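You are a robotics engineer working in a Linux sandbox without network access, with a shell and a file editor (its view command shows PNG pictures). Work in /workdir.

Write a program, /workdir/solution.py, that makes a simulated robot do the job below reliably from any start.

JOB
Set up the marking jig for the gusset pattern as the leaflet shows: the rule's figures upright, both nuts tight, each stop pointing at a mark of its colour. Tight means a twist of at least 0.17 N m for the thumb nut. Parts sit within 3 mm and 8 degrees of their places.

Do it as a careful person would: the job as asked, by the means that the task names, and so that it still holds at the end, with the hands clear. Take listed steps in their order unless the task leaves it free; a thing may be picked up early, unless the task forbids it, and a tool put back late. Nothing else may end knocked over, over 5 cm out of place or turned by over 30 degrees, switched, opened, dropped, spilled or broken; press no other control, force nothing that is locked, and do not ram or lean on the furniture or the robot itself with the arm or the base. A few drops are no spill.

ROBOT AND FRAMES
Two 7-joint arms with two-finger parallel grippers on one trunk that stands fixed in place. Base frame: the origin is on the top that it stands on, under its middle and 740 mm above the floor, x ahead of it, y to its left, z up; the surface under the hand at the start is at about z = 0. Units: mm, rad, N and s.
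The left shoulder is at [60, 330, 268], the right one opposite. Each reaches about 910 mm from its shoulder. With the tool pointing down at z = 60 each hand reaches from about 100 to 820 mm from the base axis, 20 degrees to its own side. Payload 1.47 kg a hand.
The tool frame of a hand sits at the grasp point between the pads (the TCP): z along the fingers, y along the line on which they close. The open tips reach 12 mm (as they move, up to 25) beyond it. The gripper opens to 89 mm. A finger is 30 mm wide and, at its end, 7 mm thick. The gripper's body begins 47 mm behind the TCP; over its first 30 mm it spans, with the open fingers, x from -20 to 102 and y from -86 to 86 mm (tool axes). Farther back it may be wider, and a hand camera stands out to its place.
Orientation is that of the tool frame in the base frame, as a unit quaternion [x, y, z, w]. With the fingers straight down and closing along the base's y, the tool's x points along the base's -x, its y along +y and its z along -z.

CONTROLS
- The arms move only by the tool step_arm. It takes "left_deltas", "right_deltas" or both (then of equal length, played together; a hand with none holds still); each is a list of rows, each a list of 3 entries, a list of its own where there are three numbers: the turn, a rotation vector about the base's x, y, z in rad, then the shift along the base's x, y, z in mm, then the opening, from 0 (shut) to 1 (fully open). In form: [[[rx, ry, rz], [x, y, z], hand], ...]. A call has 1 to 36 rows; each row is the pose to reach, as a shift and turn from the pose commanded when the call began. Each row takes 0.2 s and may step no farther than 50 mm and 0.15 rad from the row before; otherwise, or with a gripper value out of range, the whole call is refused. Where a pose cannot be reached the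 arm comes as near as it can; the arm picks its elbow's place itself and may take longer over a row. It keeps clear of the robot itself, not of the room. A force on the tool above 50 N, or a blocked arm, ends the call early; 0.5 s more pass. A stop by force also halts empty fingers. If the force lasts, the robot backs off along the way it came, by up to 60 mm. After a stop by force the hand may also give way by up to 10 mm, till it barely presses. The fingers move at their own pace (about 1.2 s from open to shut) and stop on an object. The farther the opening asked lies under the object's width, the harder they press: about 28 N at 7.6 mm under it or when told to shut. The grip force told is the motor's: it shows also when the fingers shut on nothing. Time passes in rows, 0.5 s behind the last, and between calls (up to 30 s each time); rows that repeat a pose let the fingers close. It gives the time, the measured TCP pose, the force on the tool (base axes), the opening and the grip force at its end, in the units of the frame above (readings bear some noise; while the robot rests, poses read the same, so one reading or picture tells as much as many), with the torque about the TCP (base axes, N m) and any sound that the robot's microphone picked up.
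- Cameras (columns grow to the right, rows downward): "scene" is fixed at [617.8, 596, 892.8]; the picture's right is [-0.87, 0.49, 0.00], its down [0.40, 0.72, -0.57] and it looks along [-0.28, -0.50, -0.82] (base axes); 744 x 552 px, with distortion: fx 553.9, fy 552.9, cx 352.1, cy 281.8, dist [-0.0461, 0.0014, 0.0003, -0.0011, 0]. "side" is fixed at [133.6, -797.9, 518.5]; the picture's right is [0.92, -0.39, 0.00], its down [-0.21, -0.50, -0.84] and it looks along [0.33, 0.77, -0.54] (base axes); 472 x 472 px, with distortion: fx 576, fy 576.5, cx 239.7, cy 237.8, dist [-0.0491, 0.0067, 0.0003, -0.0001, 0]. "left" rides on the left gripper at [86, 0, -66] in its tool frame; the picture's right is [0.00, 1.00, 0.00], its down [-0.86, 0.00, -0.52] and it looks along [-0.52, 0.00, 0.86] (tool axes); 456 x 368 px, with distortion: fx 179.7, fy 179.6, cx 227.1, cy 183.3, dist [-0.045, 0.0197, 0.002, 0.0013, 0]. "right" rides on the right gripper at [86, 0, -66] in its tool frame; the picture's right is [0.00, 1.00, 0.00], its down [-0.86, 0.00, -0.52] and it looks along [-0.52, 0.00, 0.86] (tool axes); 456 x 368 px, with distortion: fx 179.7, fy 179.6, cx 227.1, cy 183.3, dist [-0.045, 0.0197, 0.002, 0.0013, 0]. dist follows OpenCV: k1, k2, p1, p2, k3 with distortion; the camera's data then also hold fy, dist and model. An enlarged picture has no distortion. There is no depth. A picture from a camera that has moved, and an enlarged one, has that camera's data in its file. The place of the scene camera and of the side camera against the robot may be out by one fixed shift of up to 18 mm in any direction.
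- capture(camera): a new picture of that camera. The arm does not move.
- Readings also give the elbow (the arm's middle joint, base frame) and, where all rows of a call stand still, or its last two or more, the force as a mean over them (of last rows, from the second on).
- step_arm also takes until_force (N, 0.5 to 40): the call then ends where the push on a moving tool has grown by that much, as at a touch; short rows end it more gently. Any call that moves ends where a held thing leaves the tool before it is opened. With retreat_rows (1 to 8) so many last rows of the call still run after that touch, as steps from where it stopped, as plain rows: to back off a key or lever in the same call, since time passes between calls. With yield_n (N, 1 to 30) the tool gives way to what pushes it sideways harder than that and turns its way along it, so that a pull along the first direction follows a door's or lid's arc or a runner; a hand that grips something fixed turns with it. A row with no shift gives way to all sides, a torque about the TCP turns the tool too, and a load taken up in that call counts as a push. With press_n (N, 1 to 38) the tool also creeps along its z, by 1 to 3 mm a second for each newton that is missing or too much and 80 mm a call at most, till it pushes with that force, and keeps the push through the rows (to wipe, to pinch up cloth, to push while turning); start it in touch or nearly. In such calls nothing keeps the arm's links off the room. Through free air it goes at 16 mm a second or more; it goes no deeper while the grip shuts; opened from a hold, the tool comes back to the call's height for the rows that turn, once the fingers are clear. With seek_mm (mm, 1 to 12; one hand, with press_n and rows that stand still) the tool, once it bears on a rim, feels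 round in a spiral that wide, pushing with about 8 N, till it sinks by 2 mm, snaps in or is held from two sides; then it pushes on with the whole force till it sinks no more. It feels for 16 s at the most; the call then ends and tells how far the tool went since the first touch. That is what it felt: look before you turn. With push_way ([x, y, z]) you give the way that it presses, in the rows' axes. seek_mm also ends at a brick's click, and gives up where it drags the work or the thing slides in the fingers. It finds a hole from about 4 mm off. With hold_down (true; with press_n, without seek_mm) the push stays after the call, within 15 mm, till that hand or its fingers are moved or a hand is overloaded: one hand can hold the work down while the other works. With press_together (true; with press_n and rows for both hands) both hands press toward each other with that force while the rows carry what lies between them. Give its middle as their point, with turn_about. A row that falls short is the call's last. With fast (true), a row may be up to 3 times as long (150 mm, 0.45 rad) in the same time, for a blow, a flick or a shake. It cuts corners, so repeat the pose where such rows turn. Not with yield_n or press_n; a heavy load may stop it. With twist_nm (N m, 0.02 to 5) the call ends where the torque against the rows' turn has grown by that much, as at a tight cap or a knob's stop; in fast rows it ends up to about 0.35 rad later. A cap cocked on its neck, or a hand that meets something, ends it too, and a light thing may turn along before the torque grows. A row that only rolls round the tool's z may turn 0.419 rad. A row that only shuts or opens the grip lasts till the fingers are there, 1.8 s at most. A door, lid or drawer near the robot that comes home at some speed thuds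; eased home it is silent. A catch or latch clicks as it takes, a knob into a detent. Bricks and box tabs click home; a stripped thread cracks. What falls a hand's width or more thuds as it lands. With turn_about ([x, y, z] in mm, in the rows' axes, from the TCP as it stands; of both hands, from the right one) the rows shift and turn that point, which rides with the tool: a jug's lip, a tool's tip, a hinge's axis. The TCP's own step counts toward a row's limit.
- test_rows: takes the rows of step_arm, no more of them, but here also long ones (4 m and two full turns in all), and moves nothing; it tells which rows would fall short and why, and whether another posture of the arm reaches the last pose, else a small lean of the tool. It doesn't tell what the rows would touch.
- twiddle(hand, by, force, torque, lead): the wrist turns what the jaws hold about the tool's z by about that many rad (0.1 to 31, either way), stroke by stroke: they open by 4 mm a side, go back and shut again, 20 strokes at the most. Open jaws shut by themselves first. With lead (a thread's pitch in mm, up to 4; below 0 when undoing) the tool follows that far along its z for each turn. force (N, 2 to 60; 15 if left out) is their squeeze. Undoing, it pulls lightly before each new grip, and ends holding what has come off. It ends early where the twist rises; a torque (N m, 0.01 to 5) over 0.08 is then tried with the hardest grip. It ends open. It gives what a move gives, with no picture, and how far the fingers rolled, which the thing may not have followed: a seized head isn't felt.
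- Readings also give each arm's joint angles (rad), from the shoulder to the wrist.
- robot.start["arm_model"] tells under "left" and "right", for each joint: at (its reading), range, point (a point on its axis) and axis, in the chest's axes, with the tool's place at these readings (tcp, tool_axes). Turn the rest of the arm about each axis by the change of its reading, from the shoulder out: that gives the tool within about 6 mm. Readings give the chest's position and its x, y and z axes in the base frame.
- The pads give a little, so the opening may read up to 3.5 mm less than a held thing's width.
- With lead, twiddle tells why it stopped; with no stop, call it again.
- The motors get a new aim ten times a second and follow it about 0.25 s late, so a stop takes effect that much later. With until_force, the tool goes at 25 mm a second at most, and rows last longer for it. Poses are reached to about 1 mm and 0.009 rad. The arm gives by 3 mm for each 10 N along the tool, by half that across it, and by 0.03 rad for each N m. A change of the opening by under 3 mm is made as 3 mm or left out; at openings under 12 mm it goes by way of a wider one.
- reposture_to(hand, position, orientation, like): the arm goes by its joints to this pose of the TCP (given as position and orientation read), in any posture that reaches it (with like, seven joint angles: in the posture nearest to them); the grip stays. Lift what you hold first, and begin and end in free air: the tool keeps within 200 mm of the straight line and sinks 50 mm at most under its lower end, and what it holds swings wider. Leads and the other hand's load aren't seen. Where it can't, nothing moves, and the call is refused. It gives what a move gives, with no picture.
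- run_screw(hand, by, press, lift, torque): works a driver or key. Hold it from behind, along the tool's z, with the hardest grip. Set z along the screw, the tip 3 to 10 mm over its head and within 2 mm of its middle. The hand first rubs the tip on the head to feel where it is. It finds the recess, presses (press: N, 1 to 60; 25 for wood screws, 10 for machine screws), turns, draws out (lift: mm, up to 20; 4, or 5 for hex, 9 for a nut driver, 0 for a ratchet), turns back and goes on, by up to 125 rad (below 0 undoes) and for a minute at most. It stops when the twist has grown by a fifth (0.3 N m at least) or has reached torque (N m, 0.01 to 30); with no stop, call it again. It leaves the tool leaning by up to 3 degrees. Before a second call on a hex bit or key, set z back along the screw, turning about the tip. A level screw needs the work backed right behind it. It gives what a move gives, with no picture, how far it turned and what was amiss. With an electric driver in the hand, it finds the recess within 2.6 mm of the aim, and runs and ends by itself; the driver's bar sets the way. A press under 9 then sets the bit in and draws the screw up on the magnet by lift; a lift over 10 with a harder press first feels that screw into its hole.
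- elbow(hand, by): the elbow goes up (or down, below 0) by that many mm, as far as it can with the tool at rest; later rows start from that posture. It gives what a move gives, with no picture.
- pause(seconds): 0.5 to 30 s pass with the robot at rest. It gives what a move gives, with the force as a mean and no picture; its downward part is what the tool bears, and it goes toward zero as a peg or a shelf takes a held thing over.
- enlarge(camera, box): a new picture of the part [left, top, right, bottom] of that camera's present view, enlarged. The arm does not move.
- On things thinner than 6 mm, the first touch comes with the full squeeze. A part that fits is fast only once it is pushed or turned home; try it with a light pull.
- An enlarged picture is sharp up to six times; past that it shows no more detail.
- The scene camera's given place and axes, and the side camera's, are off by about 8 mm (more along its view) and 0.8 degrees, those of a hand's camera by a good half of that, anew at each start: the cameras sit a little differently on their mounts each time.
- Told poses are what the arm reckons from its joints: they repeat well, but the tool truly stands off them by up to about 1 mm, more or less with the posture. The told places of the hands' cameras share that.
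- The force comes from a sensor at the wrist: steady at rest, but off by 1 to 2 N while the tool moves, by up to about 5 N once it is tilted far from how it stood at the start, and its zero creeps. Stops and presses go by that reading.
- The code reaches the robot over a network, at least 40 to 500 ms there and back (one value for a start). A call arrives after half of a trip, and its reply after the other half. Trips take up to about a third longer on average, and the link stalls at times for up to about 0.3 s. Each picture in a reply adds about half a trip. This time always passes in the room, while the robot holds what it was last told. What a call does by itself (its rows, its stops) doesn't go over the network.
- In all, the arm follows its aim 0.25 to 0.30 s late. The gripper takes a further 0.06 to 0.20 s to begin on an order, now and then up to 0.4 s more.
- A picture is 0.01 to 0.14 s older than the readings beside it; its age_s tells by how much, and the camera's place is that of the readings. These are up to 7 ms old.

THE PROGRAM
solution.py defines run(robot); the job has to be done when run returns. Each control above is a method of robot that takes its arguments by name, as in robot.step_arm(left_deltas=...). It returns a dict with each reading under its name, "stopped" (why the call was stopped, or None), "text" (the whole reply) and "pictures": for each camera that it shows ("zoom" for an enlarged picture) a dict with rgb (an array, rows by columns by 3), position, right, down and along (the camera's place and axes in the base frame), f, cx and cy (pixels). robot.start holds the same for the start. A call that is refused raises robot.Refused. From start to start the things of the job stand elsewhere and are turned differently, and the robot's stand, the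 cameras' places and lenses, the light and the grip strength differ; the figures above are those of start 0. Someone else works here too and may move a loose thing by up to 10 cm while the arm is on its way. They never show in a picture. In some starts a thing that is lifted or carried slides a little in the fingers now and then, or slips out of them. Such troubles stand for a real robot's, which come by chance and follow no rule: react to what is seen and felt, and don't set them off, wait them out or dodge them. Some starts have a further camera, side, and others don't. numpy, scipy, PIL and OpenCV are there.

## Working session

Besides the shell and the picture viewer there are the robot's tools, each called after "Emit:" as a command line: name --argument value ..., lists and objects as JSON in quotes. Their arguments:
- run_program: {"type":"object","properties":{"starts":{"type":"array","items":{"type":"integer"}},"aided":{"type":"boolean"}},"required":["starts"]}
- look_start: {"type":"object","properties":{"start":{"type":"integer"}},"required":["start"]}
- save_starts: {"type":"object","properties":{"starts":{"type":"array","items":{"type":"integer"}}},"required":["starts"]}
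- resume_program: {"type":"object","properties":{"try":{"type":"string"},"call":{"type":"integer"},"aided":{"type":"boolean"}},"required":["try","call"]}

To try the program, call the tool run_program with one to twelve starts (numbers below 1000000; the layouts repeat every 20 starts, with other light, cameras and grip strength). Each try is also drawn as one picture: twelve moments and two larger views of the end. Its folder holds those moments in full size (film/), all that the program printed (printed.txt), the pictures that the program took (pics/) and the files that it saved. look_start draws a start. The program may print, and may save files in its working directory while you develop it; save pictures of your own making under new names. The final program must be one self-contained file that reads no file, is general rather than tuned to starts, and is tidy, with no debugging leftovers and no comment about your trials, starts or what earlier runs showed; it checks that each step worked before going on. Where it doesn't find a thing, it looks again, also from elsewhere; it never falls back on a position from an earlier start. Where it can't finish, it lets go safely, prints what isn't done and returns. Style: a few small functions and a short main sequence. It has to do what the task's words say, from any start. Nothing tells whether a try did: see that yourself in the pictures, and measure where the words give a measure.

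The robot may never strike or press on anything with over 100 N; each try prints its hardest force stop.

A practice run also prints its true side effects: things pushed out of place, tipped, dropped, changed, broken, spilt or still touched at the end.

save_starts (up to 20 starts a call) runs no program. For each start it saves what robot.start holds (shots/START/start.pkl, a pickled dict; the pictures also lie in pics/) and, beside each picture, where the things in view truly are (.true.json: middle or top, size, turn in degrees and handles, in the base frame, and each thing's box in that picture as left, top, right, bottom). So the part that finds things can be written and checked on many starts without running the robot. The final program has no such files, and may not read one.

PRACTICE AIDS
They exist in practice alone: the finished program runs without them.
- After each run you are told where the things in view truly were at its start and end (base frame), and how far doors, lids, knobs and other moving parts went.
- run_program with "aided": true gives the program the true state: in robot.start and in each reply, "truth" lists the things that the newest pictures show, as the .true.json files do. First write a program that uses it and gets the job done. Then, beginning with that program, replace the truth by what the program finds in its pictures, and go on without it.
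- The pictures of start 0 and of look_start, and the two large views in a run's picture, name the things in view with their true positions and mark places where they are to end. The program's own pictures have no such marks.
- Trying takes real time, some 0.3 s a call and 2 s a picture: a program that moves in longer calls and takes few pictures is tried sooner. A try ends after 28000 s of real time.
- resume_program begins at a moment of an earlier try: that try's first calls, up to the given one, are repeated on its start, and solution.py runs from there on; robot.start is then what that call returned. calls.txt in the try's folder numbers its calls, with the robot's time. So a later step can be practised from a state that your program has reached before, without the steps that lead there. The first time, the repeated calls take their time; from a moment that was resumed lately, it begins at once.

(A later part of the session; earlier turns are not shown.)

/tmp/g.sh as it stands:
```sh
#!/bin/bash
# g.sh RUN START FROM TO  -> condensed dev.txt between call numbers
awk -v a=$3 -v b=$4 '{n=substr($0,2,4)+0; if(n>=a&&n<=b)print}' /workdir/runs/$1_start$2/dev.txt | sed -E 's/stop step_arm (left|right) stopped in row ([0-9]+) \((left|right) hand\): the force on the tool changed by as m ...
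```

```bash
cd /workdir; grep -E "TROUBLE|LEG|PLACED|STROKES|PLAY|searched" runs/026_start55/dev.txt | cut -c1-230 | head -40; tail -40 runs/026_start55/dev.txt | cut -c1-200
```

```text
[ 124    197] searched; missing [] leaflet [521.1  60.1   0. ] yaw-2.0 up0.0 trays ['[3.236e+02 4.344e+02 1.000e-01] yaw-14.4 up0.0', '[ 3.076e+02 -2.858e+02  1.000e-01] yaw5.1 up0.0']
[ 132    238] LEG rule left from [318.9 416.9  21.9] yaw-14.3 up0.0 w30.0/41 gc0.0 lean0>0 str 0.8 0.1 tight 0.3 0.8 SEAT [372.6  71.1  20. ] yaw-89.9 up0.0 0.2s
[ 151    275] PLACED rule off 1.0
[ 153    275] LEG nut left from [428.  327.2  13.8] yaw-121.0 up0.0 w24.0/35 gc-0.0 lean0>0 str 0.0 0.2 tight 0.3 0.0 SEAT [372.1 238.7  29.6] yaw-104.9 up0.1 1.0s
[ 174    315] PLACED nut off 0.9
[ 175    315] STROKES left 2.62
[ 236    570] LEG nut left from [371.9 341.4  13.9] yaw-91.2 up0.0 w24.0/35 gc-0.0 lean0>0 str 0.3 0.0 tight 0.3 0.0 SEAT [372.7 -97.2  29.1] yaw45.2 up0.1 0.4s
[ 257    612] PLACED nut off 0.5
[ 258    612] STROKES left 2.62
[ 328    928] LEG pencil right from [197.8 385.1   6.6] yaw-44.5 up0.0 w7.4/13 gc2.2 lean80>10 str 0.7 0.1 tight 0.4 2.3 REST [157.2  47.    3.9] yaw150.0 up90.0 59.4s
[ 363    990] TROUBLE in deliver the pencil has slid too far in the fingers
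[ 433   1118] TROUBLE in look_from the left hand finds no place to look from
[ 516   1258] TROUBLE in go the left hand has no free way
[ 518   1260] TROUBLE in go the left hand has no free way
[ 601   1406] TROUBLE in go the left hand has no free way
[ 451   1139] RESURVEY [ 3.492e+02  7.070e+01 -3.000e-01] yaw-89.7 up0.1 ['[ 3.234e+02  4.337e+02 -3.000e-01] yaw-14.2 up0.1', '[ 3.077e+02 -2.852e+02 -1.000e-01] yaw5.2 up0.1']
[ 490   1172]    locate try square at [ 214. -256.   20.] m0.85 [ 193.4 -260.7    7. ] yaw-85.0 up0.0 8.4s | err [ 0.2  0.3 -0.7] tyaw -85.0 ttilt 0
[ 490   1172]    locate weight at [ 283. -245.   20.] m0.89 [ 280.3 -245.1    7. ] yaw0.5 up0.0 1.1s | err [ 0.3 -0.1  0.2] tyaw 119.0 ttilt 0
[ 490   1172]    locate weight at [ 258. -373.   20.] m0.84 [ 254.6 -375.2    6.4] yaw14.0 up0.0 6.9s | err [-0.4 -0.2 -0.4] tyaw 157.0 ttilt 0
[ 490   1172]    locate yellow stop at [ 258. -373.   20.] m0.25 [ 260.3 -366.3   26. ] yaw-115.2 up42.1 3.3s | no truth near
[ 490   1172]    locate yellow stop at [ 290. -309.   20.] m0.91 [ 295.1 -308.    19. ] yaw172.7 up0.0 1.6s | err [-0.4 -0.5 -0.1] tyaw 172.0 ttilt 0
[ 490   1172]    locate yellow stop at [ 478. -133.   20.] m0.88 [ 477.2 -136.1   11.6] yaw157.8 up0.0 1.6s | err [-0.1  0.1 -0.5] tyaw 158.0 ttilt 0
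[ 490   1172]    locate red stop at [ 446. -221.   20.] m0.88 [ 447.8 -221.3   18.7] yaw4.9 up0.0 1.5s | err [ 0.2  0.2 -0.4] tyaw 5.0 ttilt 0
[ 490   1172]    locate red stop at [ 457. -365.   20.] m0.90 [ 456.6 -362.8   19.2] yaw121.0 up0.0 1.0s | err [ 0.4 -0.5  0.1] tyaw 121.0 ttilt 0
[ 490   1172]    locate red stop at [ 337. -257.   20.] m0.91 [ 342.7 -257.6   21.1] yaw-85.1 up0.0 1.1s | err [ 0.2  0.  -0. ] tyaw -85.0 ttilt 0
[ 490   1172]    locate blue stop at [ 333. -207.   20.] m0.89 [ 338.2 -207.7   20.9] yaw-85.1 up0.0 1.5s | err [-0.3 -0.1 -0.2] tyaw -85.0 ttilt 0
[ 490   1172]    locate blue stop at [ 426. -301.   20.] m0.86 [ 422.8 -300.6   20.9] yaw-84.8 up0.0 1.2s | err [ 0.3 -0.  -0.2] tyaw -85.0 ttilt 0
[ 496   1221]    elbow left q[-0.3 -0.5 -0.5  2.3 -0.2  1.3  0.2] [-35.  324.  550.1]
[ 514   1242]    locate pattern at [338. 491.  22.] m0.88 [336.8 492.2  21.4] yaw-14.1 up0.0 1.5s | err [-2.2  0.2  0.4] tyaw -14.0 ttilt 0
[ 514   1242]    locate pencil at [197. 384.  61.] m0.53 [183.4 369.   15.6] yaw162.2 up85.1 7.1s | no truth near
[ 514   1242]    locate fence at [249. 404.  20.] m0.82 [250.9 394.2  19.6] yaw-151.7 up90.0 2.4s | err [-1.   0.2  1.6] tyaw 87.0 ttilt 90
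[ 516   1258]    elbow left q[-0.9 -1.   0.2  2.7  0.1  1.5  1.8] [-69.9 161.  476. ]
[ 516   1258] TROUBLE in go the left hand has no free way
[ 518   1260]    elbow left q[-0.9 -1.   0.2  2.7  0.1  1.5  1.8] [-69.9 161.  476. ]
[ 518   1260] TROUBLE in go the left hand has no free way
[ 530   1277]    elbow right q[-0.3 -0.5 -0.5  2.3 -0.2  1.3  0.2] [ -34.9 -324.1  550.1]
[ 536   1281]    jig d[0. 0. 0.] a0.00
[ 536   1281] RESURVEY [349.1  70.1  -0.6] yaw-89.7 up0.1 ['[ 3.233e+02  4.357e+02 -3.000e-01] yaw-14.2 up0.1', '[ 3.076e+02 -2.857e+02 -2.000e-01] yaw5.1 up0.0']
[ 575   1313]    locate try square at [ 214. -266.   20.] m0.84 [ 193.5 -260.7    7.4] yaw-85.0 up0.0 9.1s | err [ 0.4  0.3 -0.2] tyaw -85.0 ttilt 0
[ 575   1313]    locate weight at [ 282. -245.   20.] m0.89 [ 280.4 -245.     7.3] yaw13.4 up0.0 1.2s | err [0.4 0.  0.5] tyaw 119.0 ttilt 0
[ 575   1313]    locate weight at [ 256. -369.   20.] m0.84 [ 254.7 -374.9    6.8] yaw13.5 up0.0 7.6s | err [-0.3  0.1 -0.1] tyaw 157.0 ttilt 0
[ 575   1313]    locate yellow stop at [ 256. -369.   20.] m0.28 [ 259.3 -375.9   28.2] yaw15.0 up90.0 2.8s | no truth near
[ 575   1313]    locate yellow stop at [ 293. -310.   20.] m0.91 [ 295.  -307.7   19.2] yaw172.7 up0.0 1.5s | err [-0.4 -0.2  0.1] tyaw 172.0 ttilt 0
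[ 575   1313]    locate yellow stop at [ 480. -135.   20.] m0.90 [ 477.  -136.1   12. ] yaw157.6 up0.0 1.4s | err [-0.2  0.1 -0.1] tyaw 158.0 ttilt 0
[ 575   1313]    locate red stop at [ 459. -374.   20.] m0.90 [ 456.4 -362.5   19.5] yaw120.8 up0.0 1.1s | err [ 0.2 -0.2  0.4] tyaw 121.0 ttilt 0
[ 575   1313]    locate red stop at [ 450. -223.   20.] m0.90 [ 447.7 -221.3   19. ] yaw4.7 up0.0 1.4s | err [ 0.1  0.2 -0.1] tyaw 5.0 ttilt 0
[ 575   1313]    locate red stop at [ 341. -259.   20.] m0.93 [ 342.7 -257.4   21.5] yaw-84.9 up0.0 1.1s | err [0.2 0.2 0.4] tyaw -85.0 ttilt 0
[ 575   1313]    locate blue stop at [ 423. -304.   20.] m0.88 [ 422.7 -300.5   21.2] yaw-85.0 up0.0 1.1s | err [0.2 0.1 0.1] tyaw -85.0 ttilt 0
[ 575   1313]    locate blue stop at [ 336. -208.   20.] m0.90 [ 338.3 -207.7   21.4] yaw-85.2 up0.0 1.6s | err [-0.2 -0.1  0.3] tyaw -85.0 ttilt 0
[ 581   1362]    elbow left q[-0.3 -0.5 -0.5  2.3 -0.2  1.3  0.2] [-35.8 325.  550. ]
[ 599   1382]    locate pattern at [338. 493.  22.] m0.88 [336.8 492.   21.5] yaw-14.1 up0.0 1.6s | err [-2.2  0.   0.5] tyaw -14.0 ttilt 0
[ 599   1382]    locate pencil at [197. 386.  61.] m0.47 [277.8 407.3  30.5] yaw177.1 up90.0 4.4s | no truth near
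[ 599   1382]    locate fence at [250. 405.  20.] m0.81 [250.8 394.   19.8] yaw-154.7 up90.0 12.7s | err [-1.1 -0.   1.8] tyaw 87.0 ttilt 90
[ 601   1406]    elbow left q[-0.9 -1.   0.1  2.7  0.1  1.4  1.8] [-69.  160.1 474.8]
[ 601   1406] TROUBLE in go the left hand has no free way
```

```bash
cd /workdir; cat src/e_arm.py src/b_shapes.py
```

```text
# ---------------------------------------------------------------- one arm

OPEN = 88.8
DOWN = pose(turn=(0, np.pi, 0))


class Trouble(Exception):
    """A step did not go as planned."""


class JigMoved(Trouble):
    """The jig has to be found anew."""


def pointing_down(x, y, z, yaw=0.0):
    return flat(x, y, z, yaw) @ DOWN


def twist_between(A, B):
    """The part of the turn from A to B that is a roll about the tool's z."""
    x, y, z, w = Rotation.from_matrix(A[:3, :3].T @ B[:3, :3]).as_quat(canonical=True)
    return 2 * np.arctan2(z, w)


def between(A, B, twist, part):
    """The pose part of the way from A to B, with this much roll in all."""
    swing = turn_between(A @ flat(0, 0, 0, twist), B)
    T = pose(turn=swing * part) @ A @ flat(0, 0, 0, twist * part)
    T[:3, 3] = A[:3, 3] + part * (B[:3, 3] - A[:3, 3])
    return T


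def rows_between(A, B, stride, twist=None):
    """Poses that lead straight from A to B, at most a stride apart."""
    twist = twist_between(A, B) if twist is None else twist
    swing = norm(turn_between(A @ flat(0, 0, 0, twist), B))
    n = int(np.ceil(max(gap(A, B)[0] / stride, (abs(twist) + swing) / 0.145, 1)))
    return [between(A, B, twist, k / n) for k in range(1, n + 1)]


class Chain:
    """Kinematics of one arm."""

    def __init__(self, start, side):
        model = start["arm_model"][side]
        chest = pose(start["chest position"])
        self.at, self.range = np.array(model["at"]), np.array(model["range"])
        self.points, self.axes = apply(chest, model["point"]), unit(np.array(model["axis"]))
        self.tool = chest @ frame(model["tcp"], *unit(np.array(model["tool_axes"][1:])))
        self.shoulder, self.sense = self.points[0], np.sign(self.axes[0, 2])

    def forward(self, q):
        """The tool's pose, and a point and the direction of each joint's axis."""
        T, points, axes = np.eye(4), [], []
        for point, axis, angle in zip(self.points, self.axes, q - self.at):
            points.append(T[:3, :3] @ point + T[:3, 3])
            axes.append(T[:3, :3] @ axis)
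            joint = pose(turn=axis * angle)
            joint[:3, 3] = point - joint[:3, :3] @ point
            T = T @ joint
        return T @ self.tool, np.array(points), np.array(axes)

    def solve(self, goal):
        """Joints that reach the goal with the elbow up, or None if it is out of reach."""
        wrist = apply(goal, (0, 0, -250)) - self.shoulder
        if not 180 < norm(wrist) < 720:
            return None
        q = np.array([self.sense * np.arctan2(wrist[1], wrist[0]), 0.1, 0, 1.8, 0, 1.2, 0])
        q[6] = self.sense * twist_between(self.forward(q)[0], goal)
        for _ in range(30):
            T, points, axes = self.forward(q)
            miss = np.r_[(goal[:3, 3] - T[:3, 3]) / 300, turn_between(T, goal)]
            J = np.vstack([np.cross(axes, T[:3, 3] - points).T / 300, axes.T])
            rise = np.r_[np.cross(axes[:3], points[3] - points[:3])[:, 2] / 400, 0, 0, 0, 0] - 0.1 * q * np.eye(7)[2]
            step = J.T @ inv(J @ J.T + 1e-3 * np.eye(6)) @ miss + rise - inv(J.T @ J + 1e-6 * np.eye(7)) @ J.T @ J @ rise
            q = q + step * min(1, 0.5 / (abs(step).max() + 1e-9))
            q[:6] = np.clip(q[:6], self.range[:6, 0] + 0.1, self.range[:6, 1] - 0.1)
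            if abs(step).max() < 3e-3:
                break
        q[6] = (q[6] + np.pi) % (2 * np.pi) - np.pi
        return q if norm(miss) < 0.01 else None

    def twist_to(self, q, goal):
        """The roll that leads from these joints to the goal without passing the wrist's stop."""
        start, end = self.forward(q)[0], self.solve(goal)
        short = twist_between(start, goal)
        halfway = start if end is None else self.forward((q + end) / 2)[0]
        return min(short, short - np.copysign(2 * np.pi, short), key=lambda t: gap(between(start, goal, t, 0.5), halfway)[1])


class Arm:
    """Moves one hand to poses in the base frame and takes its pictures."""

    def __init__(self, robot, side):
        self.robot, self.side, self.reply = robot, side, robot.start
        self.chain = Chain(robot.start, side)
        self.outward = np.sign(self.chain.shoulder[1])
        self.home = np.array([340, 230 * self.outward, 260])
        self.lens, self.mount, self.grey = robot.start["pictures"][side], MOUNT, None
        self.pose, self.asked, self.parked = self.measured(), OPEN, False
        self.camera_offset = (told_camera(self.lens) @ inv(MOUNT))[:3, 3] - self.pose[:3, 3]
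        self.part, self.hold = None, None

    def ask(self, control, **arguments):
        try:
            return getattr(self.robot, control)(**arguments)
        except self.robot.Refused as refusal:
            raise Trouble(f"the robot refused: {refusal}") from refusal

    def reading(self, name):
        return np.array(self.reply[f"{self.side}_{name}"])

    @property
    def opening(self):
        return float(self.reading("width"))

    def measured(self):
        return pose(self.reading("position"), Rotation.from_quat(self.reading("orientation")).as_rotvec())

    def distance_to(self, points):
        return norm(points[..., :2] - self.chain.shoulder[:2], axis=-1)

    def wrist(self, tool):
        """The frame of the wrist's housing, which stands out toward the shoulder."""
        inward = (self.chain.shoulder - tool[:3, 3]) * (1, 1, 0)
        return frame(tool[:3, 3], unit(np.cross(tool[:3, 2], inward)), tool[:3, 2])

    def reposture(self, joints):
        """Swing the elbow so that the joints come near these, with the tool staying where it is."""
        orientation = Rotation.from_matrix(self.pose[:3, :3]).as_quat().tolist()
        with contextlib.suppress(Trouble):
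            self.ask("reposture_to", hand=self.side, position=self.pose[:3, 3].tolist(), orientation=orientation, like=joints)
        self.settle()

    def raise_elbow(self):
        with contextlib.suppress(Trouble):
            self.ask("elbow", hand=self.side, by=300)
        self.parked = False
        self.settle()

    def settle(self):
        self.reply = self.ask("pause", seconds=0.5)
        self.pose = self.measured()

    def deltas(self, poses):
        """The rows for these poses; their turns run on past half a circle."""
        rows, turn = [], np.zeros(3)
        for T in poses:
            short = turn_between(self.pose, T)
            turn = short + 2 * np.pi * unit(short) * round((turn - short) @ unit(short) / (2 * np.pi))
            rows.append([turn.tolist(), (T[:3, 3] - self.pose[:3, 3]).tolist(), self.asked / OPEN])
        return {f"{self.side}_deltas": rows}

    def can_play(self, poses):
        every = -(-len(poses) // 36)
        return f"{self.side} hand would fall short" not in self.ask("test_rows", **self.deltas(poses[::-every][::-1]))

    def play(self, poses, **options):
        """Go through the poses, one a row. False if the call was stopped or fell short."""
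        self.parked = False
        for start in range(0, len(poses), 36):
            batch = poses[start:start + 36]
            self.reply = self.ask("step_arm", **self.deltas(batch), **options)
            self.pose = batch[-1]
            distance, angle = gap(self.pose, self.measured())
            if self.reply["stopped"] or distance > 4 or angle > 2:
                self.settle()
                return False
        return True

    def feel(self, goal, stride=5.0, force=5.0):
        """Go straight to the goal, but stop at a touch. Returns how far short of it the tool ends."""
        self.play(rows_between(self.pose, goal, stride), until_force=force)
        return gap(self.pose, goal)[0]

    def seek(self):
        """Feel around for the hole on whose rim the held part stands, and push the part into it."""
        self.play([self.pose], press_n=8, seek_mm=4, push_way=[0, 0, -1])
        self.settle()

    def grip(self, opening):
        self.asked = float(np.clip(opening, 0, OPEN))
        self.play([self.pose])

    def grips(self, width):
        return width - 3.8 < self.opening < width + 2 and self.reading("gripper_force") > 5

    def stroke(self, start, by, torque):
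        """Roll back to the start, grip what is between the fingers and screw it on. True if the twist rose to the torque."""
        self.play(rows_between(self.pose, start, 5))
        self.reply = self.ask("twiddle", hand=self.side, by=float(by), lead=1.0, torque=torque)
        stopped, self.asked = self.reply["stopped"], self.opening
        self.settle()
        return "twist" in (stopped or "")

    def picture(self, box):
        picture = self.ask("enlarge", camera=self.side, box=[float(b) for b in box])["pictures"]["zoom"]
        self.pose = shifted(told_camera(picture) @ inv(MOUNT), -self.camera_offset)
        return View(picture, self.pose, self.mount, self.opening, self.grey)

    def zoom(self, point, radius):
        """An enlarged picture of what lies within the radius of a point."""
        local = apply(inv(self.pose @ self.mount), point)
        size = np.array(self.lens["rgb"].shape[1::-1])
        half = size * np.clip(self.lens["f"] * radius * norm(local) / local[2] ** 2 / size[1], 1 / 12, 0.47)
        middle = np.clip((self.lens["cx"], self.lens["cy"]) + self.lens["f"] * local[:2] / local[2], half, size - half)
        return self.picture([*(middle - half), *(middle + half)])

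    def tiles(self):
        """Four enlarged pictures that cover the camera's view."""
        size = np.array(self.lens["rgb"].shape[1::-1])
        corners = itertools.product((0.01, 0.47), (0.01, 0.25))
        return [self.picture([*(size * corner), *(size * np.add(corner, 0.52))]) for corner in corners]




# ---------------------------------------------------------------- the things of the job

SLOTS = 25.4 * np.arange(-5, 6)


def block(x, y, half_x, half_y, bottom, top):
    return box((x - half_x, x + half_x), (y - half_y, y + half_y), (bottom, top))


def peg(y=0):
    return Solid(np.vstack([rectangle(0, y, 1, 4, 6), rectangle(0, y, -9.8, 4, 6), rectangle(0, y, -12, 2.5, 4.5)]))


def tray():
    return ([block(0, 0, 159.5, 109.5, 0, 7)] + [block(0, y, 159.5, 2, 0, 11) for y in (-107.5, 107.5)]
            + [block(x, 0, 2, 109.5, 0, 11) for x in (-157.5, 157.5)])


def line(a, b):
    return np.array([a, b], float)


def flips(middle, *quarters):
    """Turns about a point, each given in quarter turns about x, y and z."""
    return [pose(middle) @ pose(turn=np.multiply(q, np.pi / 2)) @ inv(pose(middle)) for q in quarters]


def fingertip(opening):
    """How far the fingertips reach beyond the TCP."""
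    return np.sqrt(55 ** 2 - (opening / 2 - 8.94) ** 2) - 29.64


@functools.cache
def hand_shape(opening, shut_to=None, wrist=True):
    """The hand in its tool frame, fingers first; they include the way that they go in shutting to a width."""
    half, inner = opening / 2, (shut_to or opening) / 2
    tip = max(fingertip(opening), fingertip(2 * inner))
    solids = []
    for s in (-1, 1):
        knuckle = ((half + 3, tip - 40), (half + 18, tip - 42), (min(half + 50, 88), tip - 66), (50, -75), (10, -47))
        solids += [box((-15.3, 15.3), (s * inner, s * (half + 7)), (tip - 40, tip)),
                   box((-8.5, 8.5), (s * (half + 1), s * (half + 13.5)), (tip - 45, tip - 8)),
                   Solid([(x, s * y, z) for x in (-14, 14) for y, z in knuckle])]
    solids.append(Solid(np.vstack([rectangle(0, 0, -47, 25, 52), rectangle(0, 0, -150, 38, 52)])))
    if wrist:
        camera = ((92, -61), (107, -84), (86, -104), (30, -128), (66, -78))
        solids += [Solid([(x, y, z) for y in (-16, 16) for x, z in camera]), block(-43, 0, 14, 18, -120, -80),
                   turned(((50, -140), (50, -270)), n=12)]
    return Shape(solids, spacing=4)


WRIST = Shape([turned(((30, -180), (70, -215), (82, -250), (60, -295)), 42, 0, 12)], spacing=20)
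JIG = Shape([block(0, 0, 190, 72, 0, 20), turned(((9, 20), (9, 32)), 172, -45)]
            + [turned(((3, 20), (3, 34), (2, 35)), x, 23, 12) for x in (-168, 168)]
            + [turned(((2.5, 20), (2.5, 26), (1.35, 28)), x, y, 12) for x, y in ((-142, -23), (142, -35))],
            [rectangle(x, 52, 20, 4.3, 6.3) for x in SLOTS]
            + [rectangle(-165, y, 20, 4.4, 6.4) for y in (-25, -55)] + [circle(172, -45, 32, 5.5)], spacing=3)
LEFT_TRAY = Shape(tray() + [block(-110, -79, 14, 14, 7, 31), block(-20, -79, 29.7, 12.8, 7, 21)]
                  + [block(x, y, 4.8, 20, 7, 21) for x in (-100, 100) for y in (-19, 59)]
                  + [turned(((r, 7), (r, top)), x, -79, 8) for x in (70, 130) for r, top in ((7, 13), (2.6, 23))],
                  [rectangle(x, -79, 21, 6.4, 4.4) for x in (-35, -5)], spacing=3)
RIGHT_TRAY = Shape(tray() + [block(37.5, 25, 14.7, 62.5, 7, 21), block(113.7, 0, 14.7, 87.5, 7, 21)],
                   [rectangle(x, y, 21, 6.4, 4.4) for x in (37.5, 113.7) for y in (-75, -25, 25, 75)][1:], spacing=3)
LEAFLET = Shape([Solid([(x, y, z) for y in (-210, 210) for x, z in ((0, 0), (0, 5), (154, 270), (300, 0))])], spacing=5)
TABLE = Shape([box((-200, 1000), (-900, 900), (-100, 0))])
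WALL = Shape([box((205, 300), (-1500, 1500), (0, 1500))])  # from the leaflet's foot
TRUNK = Shape([turned(((55, 0), (55, 85)), n=12), block(-10, 0, 90, 26, 75, 113), turned(((25, 100), (25, 700)), -15, 0, 8)]
              + [turned(((r, 0), (r, top)), 60, y, 12) for y in (-330, 330) for r, top in ((67, 15), (52, 330))], spacing=20)


@dataclass(eq=False)
class Kind:
    """A kind of loose part. Its frame has z up and its origin on the face that it sits on in the jig."""
    name: str
    count: int
    shape: Shape
    colours: tuple        # its own, then those of its trim
    waists: list = ()     # boxes that can be gripped: middle, half sizes, the axis to shut along, and a cost
    likeness: int = 1     # how many turns about z leave it the same
    rests: tuple = ()     # directions that may point up when it is put aside
    entry: float = 0.0    # how far above its seat it meets the jig's studs, pins or slots
    slack: tuple = (0, 0, 0)  # how far short a finger's touch may stop the hand in taking, resting and fitting it
    lean: float = 62.0    # how many degrees the hand may lean in fitting it
    bite: float = 0.0     # how far under a flat strip the fingertips reach to hold it by its edges
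    squeeze: float = 8.0  # how far under its width the fingers are told to shut
    leeway: float = 2.3   # how far off its place it may be seen to sit
    marks: tuple = ()     # points where the trim's colours tell its ends apart
    twins: list = ()      # turns that leave its body where it is and move only what stands out from it

    def turns(self):
        return [flat(0, 0, 0, 2 * np.pi * k / self.likeness) for k in range(self.likeness)]


RULE = Kind(
    "rule", 1,
    Shape([block(0, 0, 180, 15, 0, 3)],
          [circle(x, 0, 3, 3.6) for x in (-168, 168)] + [line((x, -14, 3), (x, 14, 3)) for x in (-160, -152.4)]
          + [line((x, y, 3), (x, y + 5, 3)) for x in SLOTS for y in (-10, 9.5)]),
    ("pale", "red"), entry=15, slack=(2, 0, 8), lean=45, bite=6.5, squeeze=2.5, marks=[(-156.2, y, 3) for y in (-8, 0, 8)])
PATTERN = Kind(
    "pattern", 1,
    Shape([block(0, 0, 152.4, 29, 0, 2)],
          [circle(-142, 0, 2, 3.1), circle(142, -12, 2, 3.1), circle(-85, -4, 2, 23.2, 48), circle(108, -4, 2, 23.2, 48),
           line((0, -27, 2), (0, 18, 2))]),
    ("cream", "red", "gold", "blue"), entry=8, slack=(2, 0, 8), lean=45, bite=3.7, squeeze=2.5, marks=[(x, 25.5, 2) for x in SLOTS])
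NUT = Kind(
    "nut", 2,
    Shape([turned(((11.3, 3.8), (12, 4.5), (12, 13.2), (11.3, 13.9))), turned(((7.3, 0), (7.3, 5)))],
          [circle(0, 0, 13.9, 3.5)], downward=[circle(0, 0, 0, 3.5)]),
    ("gold", "cream", "pale"), [((0, 0, 8.9), (3, 12, 4.4), 1, 0)],
    likeness=24, rests=(Z, X, -X), entry=6, slack=(0, 5.5, 0), lean=1, leeway=4.8, twins=flips((0, 0, 8.85), 2 * X))
FENCE = Kind(
    "fence", 1, Shape([block(0, 0, 10.75, 27.75, 0.2, 17.9), peg(-15), peg(15)]),
    ("dark", "pale"), [((0, 0, 9), (10.75, 16, 8.8), 0, 0), ((0, 0, 9), (10.75, 27.75, 8.8), 1, 0.3),
                       ((7.6, 0, 9), (3.1, 16, 8.85), 2, 1)],
    likeness=2, rests=(Z, X, -X, -Z), entry=12, twins=flips((0, 0, 9.05), Y, 2 * Y, -Y))
STOP = Shape([block(0, 0, 7.8, 9.75, 0.3, 19.8), peg(),
              Solid([(x, y, z) for z in (4.8, 9) for x, y in ((-5.9, -9.6), (5.9, -9.6), (0, -18.8))])])
STOP_WAISTS = [((0, 0, 10), (7.8, 9.75, 9.75), 0, 0), ((0, 0, 14.7), (7.8, 9.75, 5.1), 1, 0),
               ((0, 0, 3.9), (3, 4.5, 15.9), 2, 1), ((0, -4.5, 6.9), (0.5, 14.25, 0.5), 1, 2)]
STOP_TWINS = flips((0, 0, 10.05), X, 2 * X, -X, 2 * Y, 2 * Z, 2 * unit(Y + Z), 2 * unit(Y - Z))
STOPS = [Kind(f"{name} stop", count, STOP, (colour,), STOP_WAISTS, rests=(Z, X, -X, -Y, -Z), entry=12, twins=STOP_TWINS)
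         for name, colour, count in (("red", "red", 3), ("yellow", "gold", 2), ("blue", "blue", 2))]
SQUARE = Kind(
    "try square", 1,
    Shape([box((-33.5, 37.9), (12.1, 25.3), (0.5, 18.7)), box((-38, 38), (10.6, 27), (0, 1)),
           box((-38, -21.6), (-27.3, 12), (0, 1))], [circle(x, 18.6, 18.7, 2.7, 12) for x in (-20, 24)]),
    ("brown", "table", "dark", "gold"), [((0, 18.7, 11), (14, 6.6, 7.7), 1, 0), ((2.2, 18.7, 11), (35.7, 6.6, 7.7), 0, 1.5)],
    rests=(Z,), twins=flips((2.2, 18.7, 0), 2 * Z))
WEIGHT = Kind(
    "weight", 2,
    Shape([turned(((20.6, 0), (20.6, 14.3), (7, 15.3))), turned(((6.8, 14), (6.8, 26))),
           turned(((9.6, 25), (9.6, 35.3), (8.6, 36.3)))]),
    ("gold", "cream", "pale"), [((0, 0, 30), (3, 9.6, 5.5), 1, 0), ((0, 0, 8), (4, 20.6, 6.3), 1, 0.3)],
    likeness=24, rests=(Z,))
PENCIL = Kind(
    "pencil", 1, Shape([turned(((3.9, 0), (3.9, 90), (0.3, 108)), n=12)]),
    ("green", "wood", "dark"), [((0, 0, 70), (3, 3.7, 14), 1, 0)],
    likeness=24, rests=(X, -X), entry=26, lean=85, leeway=16, marks=[(0, 0, z) for z in (94, 96, 98)])
KINDS = [RULE, PATTERN, PENCIL, FENCE, SQUARE, WEIGHT, *STOPS, NUT]


@dataclass(eq=False)
class Thing:
    """Something on the bench. A part has a kind, and a place in the jig's frame once it is fitted."""
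    shape: Shape
    pose: np.ndarray
    kind: Kind = None
    place: np.ndarray = None
    moves: int = 0

    @property
    def centre(self):
        return apply(self.pose, self.shape.centre)
```

```bash
cd /workdir; /tmp/g.sh 026 47 0 30 220; echo ...; /tmp/g.sh 026 47 160 260 240; sed -n 1,20p runs/026_start47/calls.txt | cut -c1-200; echo; /tmp/g.sh 026 53 0 20 220
```

```text
[5 9] test left 24 row 7, 8, 9, 10, 11, 12, 13, 14, 15, 16, 17, 23, 24 (row 7: joint 7 at its end (1 is at the shoulder); short by 13.0 mm and 0.209 
[6 9] test left 24 row 7, 8, 9, 10, 11, 12, 13, 14, 15, 16, 17, 18, 23, 24 (row 7: the arm would meet the robot's body; short by 5.0 mm and 0.052 rad
[7 9] test left 24 row 7, 8, 9, 10, 11, 12, 13, 14, 15, 16, 17, 23, 24 (row 7: joint 7 at its end (1 is at the shoulder); short by 26.0 mm and 0.227 
[8 9] test left 24 row 7, 8, 9, 10, 11, 12, 13, 14, 15, 16, 17, 18, 23, 24 (row 7: joint 7 at its end (1 is at the shoulder); short by 4.0 mm and 0.0
[10 12] elbow left q[0.5 0.2 0.2 1.5 -0. 1.5 -2.4] [147.8 264. 544.9]
[11 12] test left 24 row 7, 8, 9, 10, 11, 12, 13, 14, 15, 16, 17, 23, 24 (row 7: joint 7 at its end (1 is at the shoulder); short by 13.0 mm and 0.209 
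[12 12] test left 24 row 7, 8, 9, 10, 11, 12, 13, 14, 15, 16, 17, 18, 23, 24 (row 7: the arm would meet the robot's body; short by 5.0 mm and 0.052 rad
[13 12] test left 24 row 7, 8, 9, 10, 11, 12, 13, 14, 15, 16, 17, 23, 24 (row 7: joint 7 at its end (1 is at the shoulder); short by 26.0 mm and 0.227 
[14 12] test left 24 row 7, 8, 9, 10, 11, 12, 13, 14, 15, 16, 17, 18, 23, 24 (row 7: joint 7 at its end (1 is at the shoulder); short by 4.0 mm and 0.0
[14 12] TROUBLE in go the left hand has no free way
[26 32] elbow right q[-0.3 -0.5 -0.5 2.3 -0.2 1.3 0.2] [-34. -323.1 549.9]
...
[161 277] see rule m0.86 d[-0.9 0.3 1.1] a0.6 [324.2 -178.8 21.5] yaw168.8 up0.6 | err [0.3 1.2 1. ] tyaw 169.0 tt 0
[161 277] PLACED rule off 2.1
[167 290] elbow right q[-0.3 -0.5 -0.5 2.3 -0.2 1.3 0.2] [-34.3 -323. 550.1]
[169 290] LEG nut right from [404.9 77.6 8. ] yaw133.6 up11.7 w24.0/35 gc0.3 lean12>0 str 0.1 0.1 tight 0.3 0.0 SEAT [490. -211.3 29.4] yaw-116.1 up0.0 0.9s
[172 297] see nut m0.90 d[-0.1 -0.6 0.1] a0.2 [404.9 77. 8.1] yaw133.8 up11.6 | err [-0.9 0.3 -0.1] tyaw 122.0 tt 11
[174 302] see nut m0.91 d[0.2 -0.2 0.6] a0.4 [405.1 76.8 8.7] yaw134.2 up11.6 | err [-0.7 0.1 0.5] tyaw 122.0 tt 11
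[176 308] grip 16.0 -> 23.5 18.9N F[0.5 0.3 0.2] at [402.2 82.6 39.6] q[0.4 0.6 0.5 1.9 -0.1 0.8 1.7]
[179 313] stop step_arm right stopped in row 7 (right hand): the held thing left the tool; the commanded pose is now the measured one [422.7, 6.8, 85.7] [0.1, 0.4, 0.2] 
[180 314] PLAY failed right [237.1 82.7] q[0.17 0.37 0.56 2.06 -0.07 0.82 1.07]
[180 314] TROUBLE in go the right hand was stopped on its way
[181 316] grip 35.0 -> 34.8 0.1N F[0.5 0.4 0.2] at [422.7 6.7 85.7] q[0.2 0.4 0.6 2.1 -0.1 0.8 1.1]
[189 331] elbow left q[-0.3 -0.5 -0.5 2.3 -0.2 1.3 0.2] [-36. 323. 550.1]
[201 351] locate nut at [431. 5. 32.] m0.00 [402.9 31.8 45.9] yaw134.5 up75.7 2.9s 
[213 372] elbow right q[-0.3 -0.5 -0.5 2.3 -0.2 1.3 0.2] [-35.1 -322.9 549.9]
[231 403] locate nut at [385. -83. 20.] m0.68 [379.5 -81.9 12.9] yaw41.7 up90.0 8.3s | err [-0.6 -0.6 0.9] tyaw 86.0 tt 90
[237 426] elbow left q[-0.3 -0.5 -0.5 2.3 -0.2 1.3 0.2] [-34.9 323.8 550.1]
[249 445] searched; missing [] leaflet [569. -199.9 0. ] yaw1.0 up0.0 trays ['[301. 136.5 0. ] yaw18.1 up0.0', '[3.775e+02 -5.031e+02 1.000e-01] yaw6.5 up0.0']
[255 482] elbow right q[-0.3 -0.5 -0.5 2.3 -0.2 1.3 0.2] [-37. -324. 549.8]
[257 482] LEG weight right from [432.3 -572.5 6.9] yaw-106.4 up0.0 w19.2/30 gc-0.0 lean10>10 str 0.1 0.1 tight 0.3 0.0 REST [384. -320. 0.] yaw120.0 up0.0 25.6s
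[260 489] see weight m0.92 d[0.1 0.1 0.2] a0.4 [432.4 -572.5 7.1] yaw-106.3 up0.3 | err [-0.6 0.4 0.2] tyaw -50.0 tt 0
1 0.2 s test_rows
2 5.1 s step_arm
3 7.3 s reposture_to
4 8.7 s pause
5 9.0 s test_rows
6 9.3 s test_rows
7 9.7 s test_rows
8 10.0 s test_rows
9 11.2 s elbow
10 12.5 s pause
11 12.9 s test_rows
12 13.2 s test_rows
13 13.5 s test_rows
14 13.9 s test_rows
15 14.2 s test_rows
16 20.3 s step_arm
17 20.6 s enlarge
18 21.1 s enlarge
19 21.6 s enlarge
20 22.1 s enlarge

[5 11] test left 24 row 10, 11, 12, 13, 14, 15, 16, 17, 18, 19, 20 (row 10: joint 1, 7 at its end (1 is at the shoulder); short by 20.0 mm and 0.262 r
[6 11] test left 24 row 9, 10, 11, 12, 13, 14, 15, 16, 17, 18, 19 (row 9: the arm would meet the robot's body; short by 33.0 mm and 0.209 rad; another
[7 11] test left 24 row 10, 11, 12, 13, 14, 15, 16, 17, 18, 19, 20 (row 10: joint 1, 7 at its end (1 is at the shoulder); short by 20.0 mm and 0.262 r
[8 11] test left 24 row 9, 10, 11, 12, 13, 14, 15, 16, 17, 18, 19 (row 9: the arm would meet the robot's body; short by 33.0 mm and 0.209 rad; another
[10 15] elbow left q[-1.4 -0.2 -0. 2.2 -0. 1.2 1.7] [56.1 308.8 565. ]
[11 15] test left 24 row 10, 11, 12, 13, 14, 15, 16, 17, 18, 19, 20 (row 10: joint 1, 7 at its end (1 is at the shoulder); short by 20.0 mm and 0.262 r
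[12 15] test left 24 row 9, 10, 11, 12, 13, 14, 15, 16, 17, 18, 19 (row 9: the arm would meet the robot's body; short by 33.0 mm and 0.209 rad; another
[13 15] test left 24 row 10, 11, 12, 13, 14, 15, 16, 17, 18, 19, 20 (row 10: joint 1, 7 at its end (1 is at the shoulder); short by 20.0 mm and 0.262 r
[14 15] test left 24 row 9, 10, 11, 12, 13, 14, 15, 16, 17, 18, 19 (row 9: the arm would meet the robot's body; short by 33.0 mm and 0.209 rad; another
[14 15] TROUBLE in go the left hand has no free way
```

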